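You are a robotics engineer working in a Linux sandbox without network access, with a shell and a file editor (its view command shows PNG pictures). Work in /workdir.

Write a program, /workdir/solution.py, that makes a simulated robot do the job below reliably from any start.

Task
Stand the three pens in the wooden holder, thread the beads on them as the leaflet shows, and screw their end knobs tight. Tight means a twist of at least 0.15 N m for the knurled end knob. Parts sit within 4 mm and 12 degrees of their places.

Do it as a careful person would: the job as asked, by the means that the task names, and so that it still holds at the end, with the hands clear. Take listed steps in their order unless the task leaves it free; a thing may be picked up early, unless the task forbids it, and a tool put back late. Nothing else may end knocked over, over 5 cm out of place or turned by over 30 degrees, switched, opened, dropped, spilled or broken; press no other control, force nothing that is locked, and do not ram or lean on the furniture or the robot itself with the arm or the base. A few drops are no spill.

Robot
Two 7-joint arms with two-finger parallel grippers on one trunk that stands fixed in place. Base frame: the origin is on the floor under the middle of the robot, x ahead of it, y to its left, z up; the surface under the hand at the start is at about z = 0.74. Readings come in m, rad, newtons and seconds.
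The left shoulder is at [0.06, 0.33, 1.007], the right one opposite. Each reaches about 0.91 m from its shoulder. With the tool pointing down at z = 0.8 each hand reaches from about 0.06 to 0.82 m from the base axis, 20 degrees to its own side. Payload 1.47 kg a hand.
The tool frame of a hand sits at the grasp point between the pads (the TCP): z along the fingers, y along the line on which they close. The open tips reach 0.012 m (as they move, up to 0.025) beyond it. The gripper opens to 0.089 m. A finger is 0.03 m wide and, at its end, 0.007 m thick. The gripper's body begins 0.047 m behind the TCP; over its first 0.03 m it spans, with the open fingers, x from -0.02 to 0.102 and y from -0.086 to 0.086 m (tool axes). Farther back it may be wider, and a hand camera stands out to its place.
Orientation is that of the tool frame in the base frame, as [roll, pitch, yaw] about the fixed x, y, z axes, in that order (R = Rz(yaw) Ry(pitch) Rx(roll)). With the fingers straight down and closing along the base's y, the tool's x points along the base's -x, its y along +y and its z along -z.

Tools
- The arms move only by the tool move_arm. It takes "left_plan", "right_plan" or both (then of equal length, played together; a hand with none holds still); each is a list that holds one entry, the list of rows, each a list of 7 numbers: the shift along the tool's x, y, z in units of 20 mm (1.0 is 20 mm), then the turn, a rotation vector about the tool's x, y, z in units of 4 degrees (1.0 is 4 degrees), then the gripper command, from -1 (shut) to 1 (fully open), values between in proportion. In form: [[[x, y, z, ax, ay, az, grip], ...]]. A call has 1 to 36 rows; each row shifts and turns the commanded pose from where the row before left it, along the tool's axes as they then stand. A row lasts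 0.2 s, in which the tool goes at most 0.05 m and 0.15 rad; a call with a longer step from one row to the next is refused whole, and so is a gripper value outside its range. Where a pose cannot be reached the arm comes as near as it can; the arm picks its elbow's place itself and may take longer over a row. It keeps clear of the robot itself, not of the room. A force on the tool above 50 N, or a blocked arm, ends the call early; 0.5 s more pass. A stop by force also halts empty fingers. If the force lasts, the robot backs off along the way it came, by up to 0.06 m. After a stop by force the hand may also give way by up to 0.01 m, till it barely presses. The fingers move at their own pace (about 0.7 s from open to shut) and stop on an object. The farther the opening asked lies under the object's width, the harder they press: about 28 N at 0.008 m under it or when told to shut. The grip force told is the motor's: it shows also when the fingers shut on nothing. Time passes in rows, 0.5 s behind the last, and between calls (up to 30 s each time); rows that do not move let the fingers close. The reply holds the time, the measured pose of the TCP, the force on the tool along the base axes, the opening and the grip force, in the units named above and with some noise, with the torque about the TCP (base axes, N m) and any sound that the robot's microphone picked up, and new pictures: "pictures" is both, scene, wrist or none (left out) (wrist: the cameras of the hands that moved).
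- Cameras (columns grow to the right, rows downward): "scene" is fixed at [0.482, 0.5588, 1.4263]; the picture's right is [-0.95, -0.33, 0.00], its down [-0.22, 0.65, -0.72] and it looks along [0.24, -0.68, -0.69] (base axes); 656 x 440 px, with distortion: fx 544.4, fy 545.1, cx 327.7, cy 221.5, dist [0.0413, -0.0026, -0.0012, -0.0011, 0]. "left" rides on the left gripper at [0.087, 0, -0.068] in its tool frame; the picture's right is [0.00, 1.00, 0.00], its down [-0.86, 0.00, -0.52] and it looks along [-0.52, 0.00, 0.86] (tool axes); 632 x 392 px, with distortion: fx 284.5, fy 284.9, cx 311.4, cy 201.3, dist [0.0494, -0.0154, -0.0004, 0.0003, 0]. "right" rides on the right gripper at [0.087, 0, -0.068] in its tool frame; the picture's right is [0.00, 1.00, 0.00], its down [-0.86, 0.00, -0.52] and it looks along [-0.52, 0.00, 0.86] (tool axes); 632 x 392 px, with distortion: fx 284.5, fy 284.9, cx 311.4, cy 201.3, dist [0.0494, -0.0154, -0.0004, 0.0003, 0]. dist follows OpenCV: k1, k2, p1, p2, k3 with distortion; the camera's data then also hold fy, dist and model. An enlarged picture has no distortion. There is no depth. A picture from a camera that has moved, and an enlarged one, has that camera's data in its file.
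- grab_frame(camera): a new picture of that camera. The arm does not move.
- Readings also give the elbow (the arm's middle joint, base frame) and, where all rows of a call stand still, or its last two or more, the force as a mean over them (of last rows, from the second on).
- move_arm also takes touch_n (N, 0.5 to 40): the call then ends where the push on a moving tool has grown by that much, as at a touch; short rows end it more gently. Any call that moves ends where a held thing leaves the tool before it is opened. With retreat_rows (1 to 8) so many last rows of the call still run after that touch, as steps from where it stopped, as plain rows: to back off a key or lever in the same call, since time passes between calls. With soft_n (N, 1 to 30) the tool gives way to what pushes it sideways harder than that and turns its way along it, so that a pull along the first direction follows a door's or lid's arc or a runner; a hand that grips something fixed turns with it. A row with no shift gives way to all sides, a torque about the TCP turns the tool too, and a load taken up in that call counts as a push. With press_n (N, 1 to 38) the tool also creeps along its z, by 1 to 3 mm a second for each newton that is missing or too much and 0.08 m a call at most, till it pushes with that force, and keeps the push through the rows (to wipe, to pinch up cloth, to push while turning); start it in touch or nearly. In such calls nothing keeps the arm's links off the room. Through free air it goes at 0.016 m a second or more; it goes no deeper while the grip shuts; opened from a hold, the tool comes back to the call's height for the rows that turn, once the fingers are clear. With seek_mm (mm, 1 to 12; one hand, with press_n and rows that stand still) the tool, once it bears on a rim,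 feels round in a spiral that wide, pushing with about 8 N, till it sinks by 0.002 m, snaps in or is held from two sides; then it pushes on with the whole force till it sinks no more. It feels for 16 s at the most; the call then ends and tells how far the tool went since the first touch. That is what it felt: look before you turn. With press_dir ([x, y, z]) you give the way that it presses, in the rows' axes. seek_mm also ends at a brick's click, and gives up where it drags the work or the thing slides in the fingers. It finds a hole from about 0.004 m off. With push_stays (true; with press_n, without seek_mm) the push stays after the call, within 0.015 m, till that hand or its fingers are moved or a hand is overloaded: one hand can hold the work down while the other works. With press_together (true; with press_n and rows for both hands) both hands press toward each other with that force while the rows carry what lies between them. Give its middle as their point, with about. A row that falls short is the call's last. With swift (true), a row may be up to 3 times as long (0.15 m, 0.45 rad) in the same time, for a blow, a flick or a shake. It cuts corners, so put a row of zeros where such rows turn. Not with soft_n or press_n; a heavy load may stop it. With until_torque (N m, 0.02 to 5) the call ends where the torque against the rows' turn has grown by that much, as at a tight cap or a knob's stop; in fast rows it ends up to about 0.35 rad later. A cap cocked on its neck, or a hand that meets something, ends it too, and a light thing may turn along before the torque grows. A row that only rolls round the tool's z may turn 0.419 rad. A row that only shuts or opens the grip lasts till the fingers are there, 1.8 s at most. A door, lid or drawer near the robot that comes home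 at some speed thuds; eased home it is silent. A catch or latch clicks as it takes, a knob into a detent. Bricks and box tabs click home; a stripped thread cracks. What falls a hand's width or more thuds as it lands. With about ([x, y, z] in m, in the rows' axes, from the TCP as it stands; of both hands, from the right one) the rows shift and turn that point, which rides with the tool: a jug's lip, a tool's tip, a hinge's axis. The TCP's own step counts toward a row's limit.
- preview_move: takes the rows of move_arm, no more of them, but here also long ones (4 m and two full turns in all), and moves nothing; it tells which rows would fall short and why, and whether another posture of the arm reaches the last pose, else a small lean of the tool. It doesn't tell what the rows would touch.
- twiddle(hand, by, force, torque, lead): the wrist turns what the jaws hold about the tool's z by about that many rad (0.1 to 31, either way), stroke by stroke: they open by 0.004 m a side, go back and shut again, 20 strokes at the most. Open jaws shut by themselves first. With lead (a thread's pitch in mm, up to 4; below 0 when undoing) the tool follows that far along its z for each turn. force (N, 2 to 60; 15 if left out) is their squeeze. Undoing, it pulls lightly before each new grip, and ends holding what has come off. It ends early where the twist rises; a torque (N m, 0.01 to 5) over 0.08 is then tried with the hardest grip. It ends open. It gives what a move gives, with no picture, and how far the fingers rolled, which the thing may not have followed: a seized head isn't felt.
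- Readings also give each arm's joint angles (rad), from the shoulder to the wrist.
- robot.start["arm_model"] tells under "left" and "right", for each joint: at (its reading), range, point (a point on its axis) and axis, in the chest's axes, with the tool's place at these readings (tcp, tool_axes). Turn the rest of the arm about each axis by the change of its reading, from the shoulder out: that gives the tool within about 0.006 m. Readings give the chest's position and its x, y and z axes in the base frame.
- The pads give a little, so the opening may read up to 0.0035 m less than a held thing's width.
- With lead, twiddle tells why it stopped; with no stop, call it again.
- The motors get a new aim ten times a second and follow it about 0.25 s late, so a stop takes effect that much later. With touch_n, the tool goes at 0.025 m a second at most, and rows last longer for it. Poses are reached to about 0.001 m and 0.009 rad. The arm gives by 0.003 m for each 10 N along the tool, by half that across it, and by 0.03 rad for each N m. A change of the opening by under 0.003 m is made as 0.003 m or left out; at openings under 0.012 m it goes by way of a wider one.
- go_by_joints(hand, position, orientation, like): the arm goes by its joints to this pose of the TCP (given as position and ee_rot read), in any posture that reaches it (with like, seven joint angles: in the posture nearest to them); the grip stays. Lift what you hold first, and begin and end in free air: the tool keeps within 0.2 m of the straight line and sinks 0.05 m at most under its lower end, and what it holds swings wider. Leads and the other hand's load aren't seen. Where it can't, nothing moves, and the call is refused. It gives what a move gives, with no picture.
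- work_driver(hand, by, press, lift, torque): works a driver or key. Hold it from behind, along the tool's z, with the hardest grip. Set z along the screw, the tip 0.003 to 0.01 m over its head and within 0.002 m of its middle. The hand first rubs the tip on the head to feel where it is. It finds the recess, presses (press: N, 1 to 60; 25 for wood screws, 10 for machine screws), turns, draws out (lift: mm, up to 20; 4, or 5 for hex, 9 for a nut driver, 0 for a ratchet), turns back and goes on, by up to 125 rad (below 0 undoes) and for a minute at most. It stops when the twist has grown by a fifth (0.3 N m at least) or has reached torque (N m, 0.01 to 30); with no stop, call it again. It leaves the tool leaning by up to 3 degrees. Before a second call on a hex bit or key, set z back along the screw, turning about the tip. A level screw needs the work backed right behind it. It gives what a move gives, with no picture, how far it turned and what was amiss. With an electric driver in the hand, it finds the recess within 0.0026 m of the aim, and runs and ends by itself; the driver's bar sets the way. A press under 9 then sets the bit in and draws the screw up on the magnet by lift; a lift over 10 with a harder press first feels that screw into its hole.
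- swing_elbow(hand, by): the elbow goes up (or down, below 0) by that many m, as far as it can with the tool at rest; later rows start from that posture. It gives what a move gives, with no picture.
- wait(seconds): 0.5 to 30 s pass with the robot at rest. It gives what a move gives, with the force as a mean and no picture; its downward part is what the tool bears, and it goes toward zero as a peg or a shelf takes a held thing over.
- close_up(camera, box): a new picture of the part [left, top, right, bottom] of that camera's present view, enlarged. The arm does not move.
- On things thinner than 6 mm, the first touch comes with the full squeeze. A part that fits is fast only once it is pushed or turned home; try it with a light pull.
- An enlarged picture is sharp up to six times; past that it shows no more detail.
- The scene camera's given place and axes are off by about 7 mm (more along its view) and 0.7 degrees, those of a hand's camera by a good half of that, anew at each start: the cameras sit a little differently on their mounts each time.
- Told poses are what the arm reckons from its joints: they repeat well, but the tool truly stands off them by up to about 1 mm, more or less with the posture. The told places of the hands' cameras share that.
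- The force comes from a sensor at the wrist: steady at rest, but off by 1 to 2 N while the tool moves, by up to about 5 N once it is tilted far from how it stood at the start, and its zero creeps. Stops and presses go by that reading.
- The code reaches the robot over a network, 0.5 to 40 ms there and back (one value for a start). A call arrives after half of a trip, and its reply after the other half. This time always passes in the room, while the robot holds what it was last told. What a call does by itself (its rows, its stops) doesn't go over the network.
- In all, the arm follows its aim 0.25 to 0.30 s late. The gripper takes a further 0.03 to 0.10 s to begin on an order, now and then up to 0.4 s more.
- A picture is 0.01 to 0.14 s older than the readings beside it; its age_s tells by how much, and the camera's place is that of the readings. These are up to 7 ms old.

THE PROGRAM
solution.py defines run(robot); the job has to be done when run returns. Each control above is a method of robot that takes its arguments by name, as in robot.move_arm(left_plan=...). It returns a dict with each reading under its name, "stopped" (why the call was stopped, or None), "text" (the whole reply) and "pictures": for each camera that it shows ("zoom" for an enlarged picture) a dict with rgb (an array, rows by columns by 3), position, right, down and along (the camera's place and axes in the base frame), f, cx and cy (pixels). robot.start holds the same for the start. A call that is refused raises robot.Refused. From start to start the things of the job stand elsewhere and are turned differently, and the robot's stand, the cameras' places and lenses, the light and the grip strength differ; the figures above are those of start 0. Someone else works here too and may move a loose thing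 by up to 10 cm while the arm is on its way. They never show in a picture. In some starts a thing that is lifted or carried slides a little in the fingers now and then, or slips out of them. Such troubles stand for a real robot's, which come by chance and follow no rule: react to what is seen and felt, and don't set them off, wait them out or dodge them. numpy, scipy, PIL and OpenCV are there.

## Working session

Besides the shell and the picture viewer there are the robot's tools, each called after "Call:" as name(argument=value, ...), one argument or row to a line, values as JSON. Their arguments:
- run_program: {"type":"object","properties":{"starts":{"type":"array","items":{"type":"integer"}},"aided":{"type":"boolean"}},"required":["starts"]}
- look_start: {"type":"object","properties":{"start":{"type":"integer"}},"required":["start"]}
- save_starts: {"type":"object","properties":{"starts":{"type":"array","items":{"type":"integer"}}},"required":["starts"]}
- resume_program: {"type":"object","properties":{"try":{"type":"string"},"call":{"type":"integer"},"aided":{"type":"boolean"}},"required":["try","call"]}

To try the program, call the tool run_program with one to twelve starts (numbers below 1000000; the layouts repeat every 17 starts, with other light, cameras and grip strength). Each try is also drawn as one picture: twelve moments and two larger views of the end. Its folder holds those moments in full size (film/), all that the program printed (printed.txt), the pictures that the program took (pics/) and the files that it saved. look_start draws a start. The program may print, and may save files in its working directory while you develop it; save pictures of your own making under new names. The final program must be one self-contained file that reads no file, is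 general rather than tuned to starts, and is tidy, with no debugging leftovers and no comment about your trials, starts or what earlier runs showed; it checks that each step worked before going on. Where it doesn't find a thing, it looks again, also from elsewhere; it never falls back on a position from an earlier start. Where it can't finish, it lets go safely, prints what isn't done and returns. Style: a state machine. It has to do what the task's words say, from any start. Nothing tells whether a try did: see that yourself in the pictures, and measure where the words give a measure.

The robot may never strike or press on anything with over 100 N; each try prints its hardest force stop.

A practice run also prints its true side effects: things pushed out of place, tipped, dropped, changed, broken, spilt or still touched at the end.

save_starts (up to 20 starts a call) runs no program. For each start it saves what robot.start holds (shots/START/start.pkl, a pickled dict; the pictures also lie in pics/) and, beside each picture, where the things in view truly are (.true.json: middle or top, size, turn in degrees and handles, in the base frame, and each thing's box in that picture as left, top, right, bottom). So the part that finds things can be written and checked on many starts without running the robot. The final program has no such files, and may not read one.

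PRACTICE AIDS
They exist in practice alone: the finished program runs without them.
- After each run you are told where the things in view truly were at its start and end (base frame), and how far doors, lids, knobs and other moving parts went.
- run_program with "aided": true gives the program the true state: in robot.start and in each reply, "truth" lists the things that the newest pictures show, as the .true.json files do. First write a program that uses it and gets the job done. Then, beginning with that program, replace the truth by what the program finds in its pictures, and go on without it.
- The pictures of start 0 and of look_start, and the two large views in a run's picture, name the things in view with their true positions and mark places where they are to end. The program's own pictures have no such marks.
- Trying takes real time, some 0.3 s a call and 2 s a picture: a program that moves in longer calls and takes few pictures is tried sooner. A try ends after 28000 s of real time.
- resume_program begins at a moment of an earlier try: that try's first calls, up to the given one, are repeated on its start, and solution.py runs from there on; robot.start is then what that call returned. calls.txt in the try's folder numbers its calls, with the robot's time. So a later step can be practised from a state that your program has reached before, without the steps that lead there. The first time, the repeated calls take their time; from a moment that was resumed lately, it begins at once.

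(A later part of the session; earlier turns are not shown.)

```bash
                                if hand.can_reach(pose) and hand.clearance(pose, obstacles) > 0.01), None))
        overhead = self.refit_turned(hand, part)
        self.travel(hand, grip.shifted(part.pose.p + UP * 0.024), TABLE + 0.05)
        self.refit_turned(hand, part, overhead)
        grasp = grip.shifted(part.pose.p)
        hand.go(grasp.shifted(UP * 0.017), settle=0)
        if hand.move(grasp, step=0.004, touch_n=TOUCH) and hand.pose.p[2] > grasp.p[2] + 1.5 * MM:
            part.blocked.append(azimuth)
            raise Trouble(f'the fingers met something beside the {part.name}')
        hand.grip(0)
        if abs(hand.width - 2 * part.shape.radius + MM) > 3.5 * MM:
            raise Trouble(f'the {part.name} is not in the fingers')
        held = hand.pose.inverse() * part.pose
        if part.shape is not KNOB and held.axis[0] < -0.8:
            held = held * Pose([0, 0, 0], turn([np.pi, 0, 0]))
        hand.held, part.blocked = Pose(held.p * [1, 0, 1], held.R), []
        hand.rise(LOW_TRAVEL)
        return self.after_pick()

    def after_pick(self):
        """The state that suits the way in which the hand holds the part."""
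        hand, part = self.hand, self.part
        axis = hand.held.axis
        if hand.unsure:
            return self.lay_down
        if part.shape is None:
            return self.stand_pen if hand is self.left and axis[0] > 0.9 and -0.06 < axis[2] < 0.45 else self.lay_down
        if axis[2] > -0.88:
            return self.lay_down
        return self.start_knob if part.shape is KNOB else self.thread_bead

    def lay_down(self):
        """Set the held part on the bare table, a bead or knob as upright as can be, to take it anew."""
        hand, part = self.hand, self.part
        self.troubles += 1
        if part.shape:
            shifts = np.arange(-20, 61, 10) * MM, np.arange(0, 101, 10) * MM * hand.side
            wanted = upright([0.37, self.holder.p[1] + 0.13 * hand.side, TABLE])
            spot = self.clear_spot(hand, wanted, [0.05, 0.05], shifts)
            tilt = np.arctan2(hand.held.axis[0], -hand.held.axis[2])
            pitch = np.clip(tilt + 2 * np.pi * (tilt < -2), -12 * DEG, 63 * DEG)
            azimuth = -100 * DEG * hand.side if pitch > 25 * DEG else 0.0
            axes = tool_axes(azimuth, pitch)
            if pitch > 25 * DEG:
                self.come_sideways(hand, at_height(spot.p, 0.88), azimuth)
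            corners = hand.held(part.shape.surface[::7])
        else:
            shifts = np.arange(-20, 61, 10) * MM, np.arange(0, 81, 10) * MM
            spot = self.clear_spot(hand, upright([0.39, self.holder.p[1] + 0.18, TABLE], 60 * DEG), [0.16, 0.05], shifts)
            way = np.sign(hand.held.axis[0])
            azimuth = 60 * DEG if way > 0 else -120 * DEG if hand is self.left else 180 * DEG
            axes = tool_axes(azimuth, np.clip(np.arcsin(way * hand.held.axis[2]), -0.25, 0.25))
            corners = hand.held(np.vstack([hexagon(12 * MM, z) for z in BARREL] + [[0, 0, 0], [0, 0, PEN_LENGTH]]))
        corners = np.vstack([corners, [[x, 0, FINGERTIP + MM] for x in (-0.015, 0.015)]]) @ axes.T
        down = Pose(spot.p - at_height(axes @ [hand.held.p[0] * bool(part.shape), 0, GRIP_DEPTH], corners[:, 2].min()), axes)
        self.travel(hand, down.shifted(UP * 0.02))
        hand.move(down.shifted(-MM * UP), step=0.003, touch_n=TOUCH)
        hand.grip(hand.width + 2 * PLAY)
        hand.held, hand.unsure, part.near = None, False, spot.p
        hand.go(hand.aim.shifted(UP * 0.03), step=0.006)
        self.withdraw(hand)
        return self.find_part if self.troubles <= MOST_TROUBLES else self.give_up

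    # ---- pens

    def seated_pen_pose(self, hand):
        """The tool pose with the held pen home in its hole, the hand coming from its own side."""
        tip = self.on_axis(self.part, PEN_SEATED)
        poses = [upright(tip, self.row + k * 60 * DEG) * hand.held.inverse() for k in range(6)]
        return min(poses, key=lambda pose: abs(wrap(bearing(pose.axis) + 115 * DEG)))

    def beside_hole(self, part):
        """Where the left hand waits, and from where it looks, when it works on that hole."""
        azimuth = self.row - 120 * DEG
        return self.on_axis(part, 0.87) - 0.115 * heading(azimuth) + [0.05, 0, 0], azimuth

    def stand_pen(self):
        hand, part = self.hand, self.part
        depth = HOLDER_TOP - PEN_SEATED
        waiting, azimuth = self.beside_hole(part)
        self.come_sideways(hand, waiting, azimuth)
        self.track_holder(hand)
        hand.go(Pose(waiting, self.seated_pen_pose(hand).R))
        self.measure_pen(hand, part)
        if self.after_pick() != self.stand_pen:
            return self.lay_down
        hand.go(self.seated_pen_pose(hand).shifted(UP * (depth + 0.018)))
        self.measure_pen(hand, part)
        hole = self.holder * Pose(HOLES[part.hole])
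        fit = Fit([hand.look(hole.p, 0.06)], hole_outline, hole, spread(2, 2, 0.1, 0.01, 1), behind_fingers)
        print('   hole', (fit.pose.p - hole.p) / MM, round(fit.share, 2), fit.count, hand.read('joint angles'))  #DBG
        if fit.count > 8 and fit.share < 0.3:
            raise Trouble('the hole is not under the pen')
        seated = self.seated_pen_pose(hand).shifted(NUDGES[part.misses % len(NUDGES)])
        # A hand that lies nearly level stays clear of the table and lets the pen slide the last bit.
        short = np.clip(TABLE + 0.028 - seated([BODY_BLOCK[0], 0, BODY_BLOCK[5]])[2], 0, 0.014)
        hand.go(seated.shifted(UP * (depth + 0.003)), step=0.01)
        part.placed = True
        stopped = hand.move(seated.shifted(UP * short), step=0.003, touch_n=TOUCH + 2)
        print('   seated', stopped and stopped[:20], round(short / MM), (hand.pose.p - seated.p) / MM, hand.read('contact_force'))  #DBG
        if hand.pose.p[2] - seated.p[2] > 0.018:
            part.misses += 1
            raise Trouble(f'the {part.name} does not go into its hole')
        hand.grip(0.03)
        hand.held = None
        hand.back_off(0.05)
        hand.go(Pose(waiting, seated.R), Pose(waiting, tool_axes(azimuth, 45 * DEG)))
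        return self.check_part

    # ---- beads and knobs

    def over_rod(self, hand, rod, gap):
        """The tool pose that holds the part upright, with its foot that far above the rod's top."""
        axes = tool_axes(self.row)
        axis = axes @ hand.held.axis
        axes = turn(unit(np.cross(axis, UP)) * angle_between(axis, UP)) @ axes
        return Pose(rod + UP * (gap + PART_HEIGHT / 2) - axes @ hand.held.p, axes)

    def bring_over_rod(self, hand, part):
        """Bring the held part just over its rod; gives the rod's top."""
        self.travel(hand, self.over_rod(hand, self.on_axis(part, ROD_TOP) - OVERHEAD * heading(self.row), 0.028))
        self.track_holder(hand)
        rod = self.see_rod(hand, part) + NUDGES[part.misses % len(NUDGES)]
        self.measure_turned(hand, part)
        if self.after_pick() == self.lay_down:
            raise Trouble(f'the {part.name} has tipped in the fingers')
        hand.go(self.over_rod(hand, rod, 0.02), self.over_rod(hand, rod, 0.008), step=0.015)
        self.measure_turned(hand, part)
        hand.go(self.over_rod(hand, rod, 0.003), step=0.005)
        print('   miss', (hand.pose.p - self.over_rod(hand, rod, 0).p) / MM)  #DBG
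        part.placed = True
        return rod

    def thread_bead(self):
        hand, part = self.hand, self.part
        rod = self.bring_over_rod(hand, part)
        if hand.move(self.over_rod(hand, rod, -7 * MM), step=0.002, settle=0, touch_n=TOUCH):
            part.misses += 1
            raise Trouble(f'the {part.name} does not go onto the rod')
        home = self.over_rod(hand, self.on_axis(part, ROD_TOP), part.seat - PART_HEIGHT / 2 - ROD_TOP + MM)
        hand.move(home, step=0.005, touch_n=TOUCH + 2)
        print('   home', (hand.pose.p - home.p) / MM, hand.read('contact_force'))  #DBG
        hand.grip(2 * (part.shape.radius + PLAY))
        hand.held = None
        hand.rise(ROD_TOP + FINGERTIP + 0.025)
        return self.check_part

    def start_knob(self):
        """Put the knob on the rod's end and turn it till its thread has taken."""
        hand, part = self.hand, self.part
        rod = self.bring_over_rod(hand, part)
        hand.move(self.over_rod(hand, rod, -6 * MM), step=0.001, settle=0, touch_n=3)
        depth = self.over_rod(hand, rod, 0).p[2] - hand.pose.p[2]
        print('   depth', round(depth / MM, 2), (hand.pose.p - self.over_rod(hand, rod, 0).p) / MM)  #DBG
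        if depth < 1.2 * MM or not hand.holding:
            part.misses += 1
            raise Trouble('the knob does not go onto the rod')
        start = hand.aim.shifted(-0.5 * MM * UP)
        axis = upright(start(hand.held.p))
        part.turned = min(np.pi, hand.twist(start) + 130 * DEG)
        hand.go(*[axis * upright([0, 0, 0], -angle) * axis.inverse() * start
                  for angle in np.linspace(0, part.turned, 8)[1:]])
        hand.grip(2 * (KNOB.radius + PLAY))
        hand.held = None
        hand.rise(ROD_TOP + FINGERTIP + 0.025)
        return self.check_part

    def on_knob(self, hand, knob, twist):
        return Pose(knob + UP * (GRIP_DEPTH - MM), tool_axes(hand.outward(knob) + twist))

    def take_knob(self, hand, pose):
        hand.go(pose, step=0.004, touch_n=TOUCH + 2)
        hand.grip(0)
        if abs(hand.width - 2 * KNOB.radius) > 2 * MM:
            raise Trouble('the knob is not between the fingers')

    def run_down(self):
        """Turn the knob stroke by stroke till it meets the beads."""
        hand, part = self.hand, self.part
        whole = 2 * np.pi * THREAD_TRAVEL / THREAD_PITCH
        hand.opening = 2 * (KNOB.radius + PLAY)
        self.travel(hand, self.on_knob(hand, self.on_axis(part, part.seat + 0.025), 0.0))
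        while part.turned < 1.7 * whole:
            knob = self.on_axis(part, part.seat + THREAD_TRAVEL * max(0.0, 1 - part.turned / whole))
            hand.roll(hand.twist(hand.aim) - SWING)
            self.take_knob(hand, self.on_knob(hand, knob, SWING))
            turned, stopped = hand.roll(2 * SWING, 0.4 if part.turned + 2 * SWING < whole - 3 else 0.15, until_torque=SNUG)
            part.turned += turned
            print('   stroke', round(part.turned, 1), stopped and stopped[:70], hand.read('ft_torque'), hand.read('contact_force'))  #DBG
            hand.grip(2 * (KNOB.radius + PLAY))
            if stopped:
                hand.rise(ROD_TOP + FINGERTIP + 0.025)
                return self.tighten_knob
        part.turned = 0.0
        raise Trouble('the knob does not run down')

    def tighten_knob(self):
        """The right hand holds the barrel by its flats while the left one twists the knob tight."""
        turner, keeper, part = self.left, self.right, self.part
        self.use(keeper)
        azimuth = self.row + 90 * DEG
        waiting = self.on_axis(part, 0.88) - 0.13 * heading(azimuth)
        keeper.opening = 0.028
        self.come_sideways(keeper, waiting, azimuth)
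        self.track_holder(keeper)
        axes = tool_axes(azimuth, 82 * DEG)
        grip = Pose(-axes[:, 2] * 0.015, axes)
        keeper.go(Pose(waiting, axes), grip.shifted(self.on_axis(part, BARREL_GRIP) - 0.04 * axes[:, 2]))
        keeper.go(grip.shifted(self.on_axis(part, BARREL_GRIP)), step=0.005, touch_n=TOUCH + 2)
        keeper.grip(0)
        print('   keeper', keeper.width, keeper.read('contact_force'), keeper.read('joint angles'), keeper.read('elbow'))  #DBG
        if not 10 * MM < keeper.width < 15 * MM:
            raise Trouble('the pen is not between the fingers')
        self.hand = turner
        turner.opening = 2 * (KNOB.radius + PLAY)
        twist = 140 * DEG
        self.travel(turner, self.on_knob(turner, self.on_axis(part, part.seat + 0.03), twist), 0.94)
        knob = self.see_threaded(turner, part)
        if knob is None:
            raise Trouble('the knob is not on its pen')
        view_ray = knob.p - (turner.pose * turner.mount * turner.fix).p
        knob = knob.p + view_ray * (part.seat - knob.p[2]) / view_ray[2]
        for _ in range(5):
            self.take_knob(turner, self.on_knob(turner, knob, twist))
            slack = turner.read('ft_torque')[2]
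            turned, stopped = turner.roll(120 * DEG, 0.06, until_torque=TIGHT)
            torque = turner.read('ft_torque')[2] - slack
            print('   tighten', round(turned, 2), stopped and stopped[:70], round(torque, 3), turner.read('ft_torque'), keeper.read('ft_torque'), turner.read('contact_force'), keeper.width)  #DBG
            turner.grip(2 * (KNOB.radius + PLAY))
            if stopped and 'torque' in stopped or torque > 0.85 * TIGHT:
                part.done = True
                break
            turner.roll(-turned)
        turner.rise(ROD_TOP + FINGERTIP + 0.05)
        self.park(turner)
        self.withdraw(keeper)
        if not part.done:
            raise Trouble('the knob does not come tight')
        return self.next_part

    # ---- checks, troubles and the end

    def check_part(self):
        """See whether the part is where the leaflet has it."""
        part = self.part
        if part.shape:
            hand = self.hand
            self.use(hand)
            above = self.on_axis(part, ROD_TOP + FINGERTIP + 0.025)
            if norm(hand.aim.p - above) > 0.012:
                self.travel(hand, Pose(above, tool_axes(self.row)))
            part.placed = self.see_threaded(hand, part) is not None
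        else:
            hand = self.left
            self.use(hand)
            waiting, azimuth = self.beside_hole(part)
            if norm(hand.aim.p - waiting) > 0.012:
                self.come_sideways(hand, waiting, azimuth)
            self.track_holder(hand)
            part.placed = self.see_standing(hand, part) is not None
            self.withdraw(hand)
        if not part.placed:
            part.near, part.turned = self.on_axis(part, TABLE), 0.0
            raise Trouble(f'the {part.name} is not in its place')
        if part.shape is KNOB:
            return self.run_down
        part.done = True
        return self.next_part

    def withdraw(self, hand):
        """Bring the hand out of whatever it was doing, into free air with the fingers down."""
        if hand.opening == 0 and not hand.held:
            if hand.width > 0.05:
                hand.move(hand.aim.shifted(-0.04 * UP), step=0.004, touch_n=TOUCH + 2)
            hand.grip(min(max(hand.width + 2.4 * PLAY, 0.028), FULL_OPENING))
        if hand.aim.axis[2] > -0.8:
            if hand.held:
                hand.go(hand.aim.shifted(UP * max(0.0, 0.865 - hand.aim.p[2])), step=0.008)
            if self.holder and norm((hand.aim.p - self.holder.p)[:2]) < 0.11:
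                hand.back_off(0.07)
            hand.rise(0.88)
            hand.go(Pose(hand.aim.p, tool_axes(hand.azimuth(hand.aim))))
        elif self.holder and hand.clearance(hand.aim, self.obstacles()) < 0.02:
            hand.rise(ROD_TOP + FINGERTIP + 0.03)
        else:
            hand.rise(LOW_TRAVEL + 0.01)

    def recover(self):
        """Take stock after a trouble: keep what is still held, get clear, and go on from what is seen."""
        hand = self.hand
        if hand.held and hand.holding:
            self.part.placed = False
        elif hand.held:
            self.part.near = hand.pose(hand.held.p if self.part.shape else [0, 0, 0])
            hand.held, hand.unsure = None, False
        for each in self.hands:
            self.withdraw(each)
        if not self.ready or self.holder_lost:
            return self.find_holder
        return self.next_part

    def give_up(self):
        """Set down what is held and leave the rest as it is."""
        for hand in self.hands:
            try:
                if hand.held and hand.holding:
                    self.withdraw(hand)
                    self.travel(hand, Pose([0.38, 0.2 * hand.side, LOW_TRAVEL], tool_axes(0.0)))
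                    hand.move(hand.aim.shifted((TABLE + FINGERTIP - LOW_TRAVEL) * UP), step=0.003, touch_n=TOUCH)
                hand.held = None
                self.withdraw(hand)
            except Trouble as trouble:
                print(f'Trouble: {trouble}.')
        return self.finish

    def finish(self):
        for hand in self.hands:
            try:
                self.park(hand)
            except Trouble as trouble:
                print(f'Trouble: {trouble}.')
        left_over = [part.name for part in self.parts if not part.done]
        print('Not done: ' + ', '.join(left_over) + '.' if left_over else 'All three pens are done.')
        return None


def run(robot):
    Job(robot).run()
E
python - <<'E'
s=open('/workdir/dev/p5_hand.py').read()
s=s.replace("        self.fix = Pose([0, 0, 0])\n","        self.unsure = False             # it has slid so that this pose is not known\n        self.fix = Pose([0, 0, 0])\n")
open('/workdir/dev/p5_hand.py','w').write(s)
s=open('/workdir/dev/p6_bench.py').read()
s=s.replace("        self.holder = None\n","        self.holder = None\n        self.holder_lost = False\n")
open('/workdir/dev/p6_bench.py','w').write(s)
s=open('/workdir/dev/p7_job.py').read()
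s=s.replace("        self.holder_lost = False\n        self.troubles = 0","        self.troubles = 0")
open('/workdir/dev/p7_job.py','w').write(s)
s=open('/workdir/dev/harness.py').read()
s=s.replace("STATES='survey find_holder fetch_holder calibrate find_part pick_pen stand_pen pick_turned thread_bead screw_knob finish'.split()",
"STATES='survey find_holder fetch_holder calibrate find_part pick_pen stand_pen pick_turned thread_bead lay_down start_knob run_down tighten_knob recover give_up finish'.split()\ndef rounded(d): return {str(k):round(v,2) for k,v in sorted(d.items())}")
s=s.replace("        if isinstance(o,Turned): return","        if isinstance(o,View): return None\n        if isinstance(o,Turned): return")
s=s.replace("                        if m.min()<s.margin","                        ey=abs(r[hn+'_elbow'][1])\n                        if ey>s.margin.get(hn+' elbow',(0,))[0]: s.margin[hn+' elbow']=(round(ey,3),s.n,tag)\n                        if m.min()<s.margin")
s=s.replace("if r.get('stopped') and 'touch' not in r['stopped']: print('   [call %d %s stopped: %s]'%(s.n,name,r['stopped']))","if r.get('stopped'):\n                if 'as was asked' not in r['stopped'] and 'amount asked' not in r['stopped']: print('   [call %d %s stopped: %s]'%(s.n,name,r['stopped']))")
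s=s.replace("    print('margins',rec.margin)","    print('margins',rec.margin,'t',max(h.reading['clock'] for h in job.hands))")
s=s.replace("job.hand.reading['clock'])); return f()","max(h.reading['clock'] for h in job.hands))); return f()")
open('/workdir/dev/harness.py','w').write(s)
s=open('/workdir/dev/lib.py').read()
s+="\ndef rounded(d): return {str(k):round(v,2) for k,v in sorted(d.items())}\n"
open('/workdir/dev/lib.py','w').write(s)
E
python dev/build.py dev && python -m pyflakes solution.py 2>/dev/null | head
```

```text
1901 lines
```

```bash
cd /workdir && wc -l dev/p*.py solution.py && cat dev/p1_geom.py dev/p2_view.py
```

```text
   103 dev/p1_geom.py
   291 dev/p2_view.py
   110 dev/p3_holder.py
   197 dev/p4_parts.py
   209 dev/p5_hand.py
   400 dev/p6_bench.py
   506 dev/p7_job.py
  1900 solution.py
  3716 total
"""Beaded pens: stand three pens in the holder, thread the beads, screw the knobs tight.

All lengths are in metres and all angles in radians, in the robot's base frame.
"""
import itertools

import cv2
import numpy as np
from scipy.optimize import least_squares
from scipy.spatial.transform import Rotation

MM = 0.001
DEG = np.pi / 180
UP = np.array([0.0, 0.0, 1.0])


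# ------------------------------------------------------------------ geometry

def unit(v):
    v = np.asarray(v, float)
    return v / np.maximum(np.linalg.norm(v, axis=-1, keepdims=True), 1e-12)


def norm(v):
    return float(np.linalg.norm(v))


def wrap(angle, period=2 * np.pi):
    return (angle + period / 2) % period - period / 2


def heading(yaw):
    return np.array([np.cos(yaw), np.sin(yaw), 0.0])


def bearing(v):
    return float(np.arctan2(v[1], v[0]))


def at_height(point, z):
    return np.array([point[0], point[1], z])


def angle_between(a, b):
    return float(np.arccos(np.clip(unit(a) @ unit(b), -1, 1)))


def turn(rotvec):
    return cv2.Rodrigues(np.asarray(rotvec, float))[0]


def rotvec(matrix):
    return Rotation.from_matrix(matrix).as_rotvec()


def frame_along(axis, hint=(1.0, 0.0, 0.0)):
    """Axes whose z is `axis` and whose x is as near to `hint` as can be."""
    z = unit(axis)
    y = np.cross(z, hint)
    if norm(y) < 1e-3:
        y = np.cross(z, np.roll(hint, 1))
    y = unit(y)
    return np.column_stack([np.cross(y, z), y, z])


def tool_axes(azimuth, pitch=0.0):
    """Fingers down with the camera towards `azimuth`, then raised that way by `pitch`."""
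    return frame_along(-UP, heading(azimuth)) @ turn([0, pitch, 0])


class Pose:
    """A place `p` and axes `R`; a part's z is its own axis."""

    def __init__(self, p, R=np.eye(3)):
        self.p = np.array(p, float)
        self.R = np.array(R, float)

    @property
    def axis(self):
        return self.R[:, 2]

    def __call__(self, local):
        return np.asarray(local, float) @ self.R.T + self.p

    def __mul__(self, other):
        return Pose(self(other.p), self.R @ other.R)

    def inverse(self):
        return Pose(-self.R.T @ self.p, self.R.T)

    def local(self, points):
        return (np.asarray(points, float) - self.p) @ self.R

    def shifted(self, by):
        return Pose(self.p + by, self.R)

    def nudged(self, x):
        """Moved by x[:3] and turned by x[3:6], both in its own axes."""
        return Pose(self(x[:3]), self.R @ turn(x[3:6]))


def upright(point, yaw=0.0):
    return Pose(point, turn(UP * yaw))


# ------------------------------------------------------------------ pictures

CAMERA_MOUNT = Pose([0.087, 0.0, -0.068], frame_along([-0.517, 0.0, 0.856], [0.0, 1.0, 0.0]))
FINGER_HALF_WIDTH = 0.0165
FINGER_BLOCKS = ((-0.001, 0.010, -0.05, 0.026), (0.0, 0.016, -0.05, 0.006), (0.0, 0.05, -0.06, -0.018))
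COLOUR_MIX = np.array([[0.33, 0.34, 0.33], [1.1, -1.1, 0.0], [0.45, 0.45, -0.9]], np.float32)


class View:
    """One picture. `fix` is the camera's true seat relative to its told place; `table` the table's colour."""

    def __init__(self, picture, fix=Pose([0, 0, 0]), mount=CAMERA_MOUNT, table=(100, 90, 70), opening=0.09):
        self.rgb = np.asarray(picture['rgb'])
        self.table = np.asarray(table, np.float32)
        self.opening = opening
        axes = np.column_stack([picture['right'], picture['down'], picture['along']])
        self.told = Pose(picture['position'], Rotation.from_matrix(axes).as_matrix())
        self.pose = self.told * fix
        self.tool = self.told * mount.inverse()
        self.focal = np.array([picture['f'], picture.get('fy', picture['f'])], float)
        self.centre = np.array([picture['cx'], picture['cy']], float)
        self.dist = np.array(picture.get('dist', np.zeros(5)), float)
        self.size = np.array(self.rgb.shape[1::-1])
        self.floor = 0.12 * float(np.percentile(self.rgb[::4, ::4], 90)) + 2
        self._blurred = {}

    @property
    def eye(self):
        return self.pose.p

    def pixels(self, local):
        depth = np.maximum(local[..., 2], 1e-3)
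        x = np.clip(local[..., 0] / depth, -2, 2)
        y = np.clip(local[..., 1] / depth, -2, 2)
        k1, k2, p1, p2, _ = self.dist
        r2 = x * x + y * y
        gain = 1 + k1 * r2 + k2 * r2 * r2
        u = x * gain + 2 * p1 * x * y + p2 * (r2 + 2 * x * x)
        v = y * gain + 2 * p2 * x * y + p1 * (r2 + 2 * y * y)
        return np.stack([u, v], -1) * self.focal + self.centre

    def project(self, points):
        return self.pixels(self.pose.local(points))

    def inside(self, uv, margin=2):
        return np.all((uv >= margin) & (uv <= self.size - 1 - margin), axis=-1)

    def ray(self, uv):
        uv = np.asarray(uv, float)
        local = np.r_[(uv - self.centre) / self.focal, 1.0]
        for _ in range(8):
            local[:2] += (uv - self.pixels(local)) / self.focal * 0.9
        return unit(self.pose.R @ local)

    def on_level(self, uv, z):
        ray = self.ray(uv)
        return self.eye + ray * (z - self.eye[2]) / ray[2]

    def scale(self, point):
        """Pixels per metre at that point."""
        return self.focal[0] / max(self.pose.local(point)[2], 0.01)

    def blurred(self, blur):
        if blur not in self._blurred:
            self._blurred[blur] = cv2.GaussianBlur(self.rgb.astype(np.float32), (0, 0), blur)
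        return self._blurred[blur]

    def tones(self, blur):
        """Log brightness and two log colour ratios."""
        return np.log(self.blurred(blur) + self.floor) @ COLOUR_MIX.T

    def colours(self, points):
        uv = self.project(points)
        return sample(self.blurred(1.1), uv[None])[0][self.inside(uv)]

    def tint(self, rgb):
        """The same three tones, counted from those of the table."""
        floor = 0.04 * self.table.mean()
        return np.log((rgb + floor) / (self.table + floor)) @ COLOUR_MIX.T


def sample(image, uv, border=cv2.BORDER_REPLICATE):
    uv = uv.astype(np.float32)
    return cv2.remap(image, uv[..., 0], uv[..., 1], cv2.INTER_LINEAR, borderMode=border)


def behind_fingers(view, points):
    """Which of the points the hand's own fingers hide."""
    eye, half = view.tool.local(view.eye), view.opening / 2
    rays = view.tool.local(points) - eye
    hidden = np.zeros(rays.shape[:-1], bool)
    for inner, outer, low, high in FINGER_BLOCKS:
        for side in (1, -1):
            a = (np.array([-FINGER_HALF_WIDTH, side * (half + inner), low]) - eye) / (rays + 1e-9)
            b = (np.array([FINGER_HALF_WIDTH, side * (half + outer), high]) - eye) / (rays + 1e-9)
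            enter, leave = np.minimum(a, b).max(-1), np.maximum(a, b).min(-1)
            hidden |= (enter < leave) & (enter < 1) & (leave > 0)
    return hidden


class Plan:
    """A picture redrawn as a map of the level plane at height z."""

    def __init__(self, view, z, low, high, step=MM):
        self.view, self.z, self.step = view, z, step
        self.low = np.array(low[:2], float)
        x, y = np.meshgrid(np.arange(low[0], high[0], step), np.arange(low[1], high[1], step))
        self.points = np.stack([x, y, np.full_like(x, z)], -1)
        self.uv = view.project(self.points)
        self.seen = view.inside(self.uv) & (view.pose.local(self.points)[..., 2] > 0.02)
        self.seen[self.seen] = ~behind_fingers(view, self.points[self.seen])
        blur = max(0.7, 0.4 * step * view.scale(view.on_level(view.size / 2, z)))
        self.tint = view.tint(sample(view.blurred(blur), self.uv))

    def point(self, column_row):
        return np.r_[self.low + np.asarray(column_row) * self.step, self.z]

    def cells(self, points):
        return (np.asarray(points)[..., :2] - self.low) / self.step

    def covered(self, points):
        """The cells that a body with these corner points hides."""
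        eye = self.view.eye
        return polygon(self.seen.shape, self.cells(eye + (points - eye) * (self.z - eye[2]) / (points - eye)[:, 2:])) > 0

    def edges(self):
        """The cells in which something other than a bare surface shows."""
        tint = cv2.GaussianBlur(self.tint, (0, 0), 0.8)
        slope = np.sqrt((cv2.Sobel(tint, cv2.CV_32F, 1, 0) ** 2 + cv2.Sobel(tint, cv2.CV_32F, 0, 1) ** 2).sum(-1)) / 8
        return (slope > 0.045) & self.seen

    def at(self, cell_map, points):
        return sample(cell_map.astype(np.float32), self.cells(points)[None], cv2.BORDER_CONSTANT)[0]


def polygon(shape, cells):
    mask = np.zeros(shape, np.float32)
    cv2.fillConvexPoly(mask, cv2.convexHull(np.round(cells * 8).astype(np.int32)), 1.0, cv2.LINE_8, 3)
    return mask


# ------------------------------------------------------------------ outlines
# An outline is a list of edges in a part's own axes. An edge is (name, points, tangents).

def line(name, a, b, count):
    a, b = np.array(a, float), np.array(b, float)
    share = (np.arange(count)[:, None] + 0.5) / count
    return name, a + share * (b - a), np.tile(unit(b - a), (count, 1))


def ring(name, radius, z, count, start=0.0, span=2 * np.pi):
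    a = start + span * (np.arange(count) + 0.5) / count
    points = np.column_stack([radius * np.cos(a), radius * np.sin(a), np.full(count, z)])
    return name, points, np.column_stack([-np.sin(a), np.cos(a), np.zeros(count)])


def only(edge, keep):
    return edge[0], edge[1][keep], edge[2][keep]


def moved(edge, pose):
    return edge[0], pose(edge[1]), edge[2] @ pose.R.T


def flanks(name, radius, z0, z1, eye, count):
    """The two sides of a cylinder as seen from `eye`."""
    swing = np.arccos(min(radius / max(norm(eye[:2]), 1e-6), 1.0))
    sides = [radius * heading(bearing(eye) + sign * swing) for sign in (1, -1)]
    return [line(name, sides[0] + UP * z0, sides[0] + UP * z1, count),
            line(name, sides[1] + UP * z1, sides[1] + UP * z0, count)]


def hexagon(flats, z=0.0):
    return np.array([flats / np.sqrt(3) * heading((30 + 60 * k) * DEG) + UP * z for k in range(6)])


class Trace:
    """A part's outline as it falls in one view."""

    def __init__(self, view, outline, pose, hidden=None):
        edges = [e for e in outline(pose.local(view.eye)) if len(e[1])]
        self.view = view
        names = np.concatenate([[e[0]] * len(e[1]) for e in edges])
        local = np.vstack([e[1] for e in edges])
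        tangents = np.vstack([e[2] for e in edges])
        uv = view.project(pose(local))
        along = unit(view.project(pose(local + 0.1 * MM * tangents)) - uv)
        keep = view.inside(uv, 4)
        if hidden is not None:
            keep &= ~hidden(view, pose(local))
        self.names, self.local, self.uv, self.along = names[keep], local[keep], uv[keep], along[keep]
        self.across = self.along[:, ::-1] * [1, -1]

    def slopes(self, pose):
        """How each point's pixel moves with the six ways of nudging the pose."""
        return np.stack([(self.view.project(pose.nudged(step)(self.local)) - self.uv) / 1e-5
                         for step in 1e-5 * np.eye(6)], -1)

    def edges(self, reach, blur):
        """For each point the nearby edge: its offset in pixels and its strength."""
        offsets = np.arange(-reach - 1, reach + 1.01, 0.5)
        lines = self.uv[:, None] + offsets[:, None] * self.across[:, None]
        image = self.view.blurred(blur)
        profile = np.mean([sample(image, lines + shift * blur * self.along[:, None])
                           for shift in (-3, -1.5, 0, 1.5, 3)], 0)
        profile = (profile / (profile.mean(1, keepdims=True) + self.view.floor)) @ COLOUR_MIX.T
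        strength = np.linalg.norm(profile[:, 2:] - profile[:, :-2], axis=-1) * blur
        offsets = offsets[1:-1]
        left, mid, right = strength[:, :-2], strength[:, 1:-1], strength[:, 2:]
        worth = (mid > left) * (mid >= right) * mid / (mid + 0.03)
        worth = worth * np.exp(-0.5 * (offsets[1:-1] / (0.8 * reach)) ** 2)
        rows, best = np.arange(len(mid)), worth.argmax(1)
        a, b, c = left[rows, best], mid[rows, best], right[rows, best]
        fine = np.clip(0.25 * (a - c) / np.minimum(a - 2 * b + c, -1e-9), -0.5, 0.5)
        return offsets[1:-1][best] + fine, b * (worth[rows, best] > 0)

    def match_map(self, reach, shrink):
        """How well the outline matches for each shift of it in the picture."""
        tones = cv2.resize(self.view.tones(0.6 + 0.5 * shrink), None, fx=1 / shrink, fy=1 / shrink,
                           interpolation=cv2.INTER_AREA)
        gx, gy = cv2.Sobel(tones, cv2.CV_32F, 1, 0) / 8, cv2.Sobel(tones, cv2.CV_32F, 0, 1) / 8
        xx, yy, xy = (gx * gx).sum(-1), (gy * gy).sum(-1), (gx * gy).sum(-1)
        damp = xx + yy + 2 * np.median(xx + yy) + 1e-5
        n = int(np.ceil(reach / shrink))
        cos2, sin2 = np.pad((xx - yy) / damp, n + 1), np.pad(2 * xy / damp, n + 1)
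        total = np.zeros((2 * n + 1, 2 * n + 1), np.float32)
        cells = np.round((self.uv + 0.5) / shrink - 0.5).astype(int) + 1
        for (u, v), (a, b) in zip(cells, self.across):
            window = np.s_[v:v + 2 * n + 1, u:u + 2 * n + 1]
            total += np.float32(a * a - b * b) * cos2[window] + np.float32(2 * a * b) * sin2[window]
        return total / max(len(cells), 1), (np.arange(2 * n + 1) - n) * shrink


def search(view, outline, pose, spread, reach, hidden=None):
    """Slide the outline over the picture by up to `reach`; gives the best pose and its match."""
    trace = Trace(view, outline, pose, hidden)
    if len(trace.uv) < 8:
        return pose, 0.0
    pixels = reach * view.scale(pose(trace.local.mean(0)))
    total, shifts = trace.match_map(pixels, int(np.clip(round(view.scale(pose.p) * 0.15 * MM), 1, 3)))
    total -= 0.03 * (shifts[:, None] ** 2 + shifts ** 2) / pixels ** 2
    row, column = np.unravel_index(total.argmax(), total.shape)
    slopes = trace.slopes(pose).reshape(-1, 6) * spread
    wanted = np.tile([shifts[column], shifts[row]], len(trace.uv))
    step = np.linalg.solve(slopes.T @ slopes + len(wanted) * 0.3 * np.eye(6), slopes.T @ wanted)
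    return pose.nudged(step * spread), float(total.max())


class Fit:
    """A part's pose refined on the edges in one or more views.

    `spread` is how far the pose may be from `prior` in each of its six ways, and `support` the
    share of each named edge that was found where the fitted outline has it.
    """

    def __init__(self, views, outline, pose, spread, hidden=None, prior=None, reaches=(7, 4, 3, 2)):
        prior = prior or pose
        spread = np.asarray(spread, float)
        self.pose, self.support, self.share, self.count = pose, {}, 0.0, 0
        for reach in reaches:
            rows, offsets, weights, names = [], [], [], []
            for view in views:
                trace = Trace(view, outline, self.pose, hidden)
                if len(trace.uv):
                    offset, strength = trace.edges(reach, 1.5 if reach > 4 else 1.1)
                    rows.append(np.einsum('ni,nij->nj', trace.across, trace.slopes(self.pose)))
                    offsets.append(offset)
                    weights.append(strength ** 2 / (strength ** 2 + 0.02 ** 2))
                    names.append(trace.names)
            if not rows:
                return
            rows, offsets = np.vstack(rows) * spread, np.concatenate(offsets)
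            weights, names = np.concatenate(weights), np.concatenate(names)
            drift = self.pose.inverse() * prior
            pull = np.r_[drift.p, rotvec(drift.R)] / spread
            step = np.zeros(6)
            for width in (reach, 0.5 * reach, 0.3 * reach, 0.3 * reach, 0.3 * reach):
                w = weights / (1 + ((offsets - rows @ step) / width) ** 2) ** 2
                step = np.linalg.solve(rows.T @ (rows * w[:, None]) + np.eye(6), rows.T @ (offsets * w) + pull)
            self.pose = self.pose.nudged(step * spread)
        good = np.exp(-0.5 * (offsets - rows @ step) ** 2) * np.minimum(weights / 0.4, 1)
        self.count = len(good)
        self.support = {str(name): float(good[names == name].mean()) for name in set(names)}
        self.share = float(good.mean())


def spread(x, y, z, tilt, spin):
    """How unsure a pose is: millimetres along its axes, degrees of tilt and of spin."""
    return np.array([x * MM, y * MM, z * MM, tilt * DEG, tilt * DEG, spin * DEG])
```

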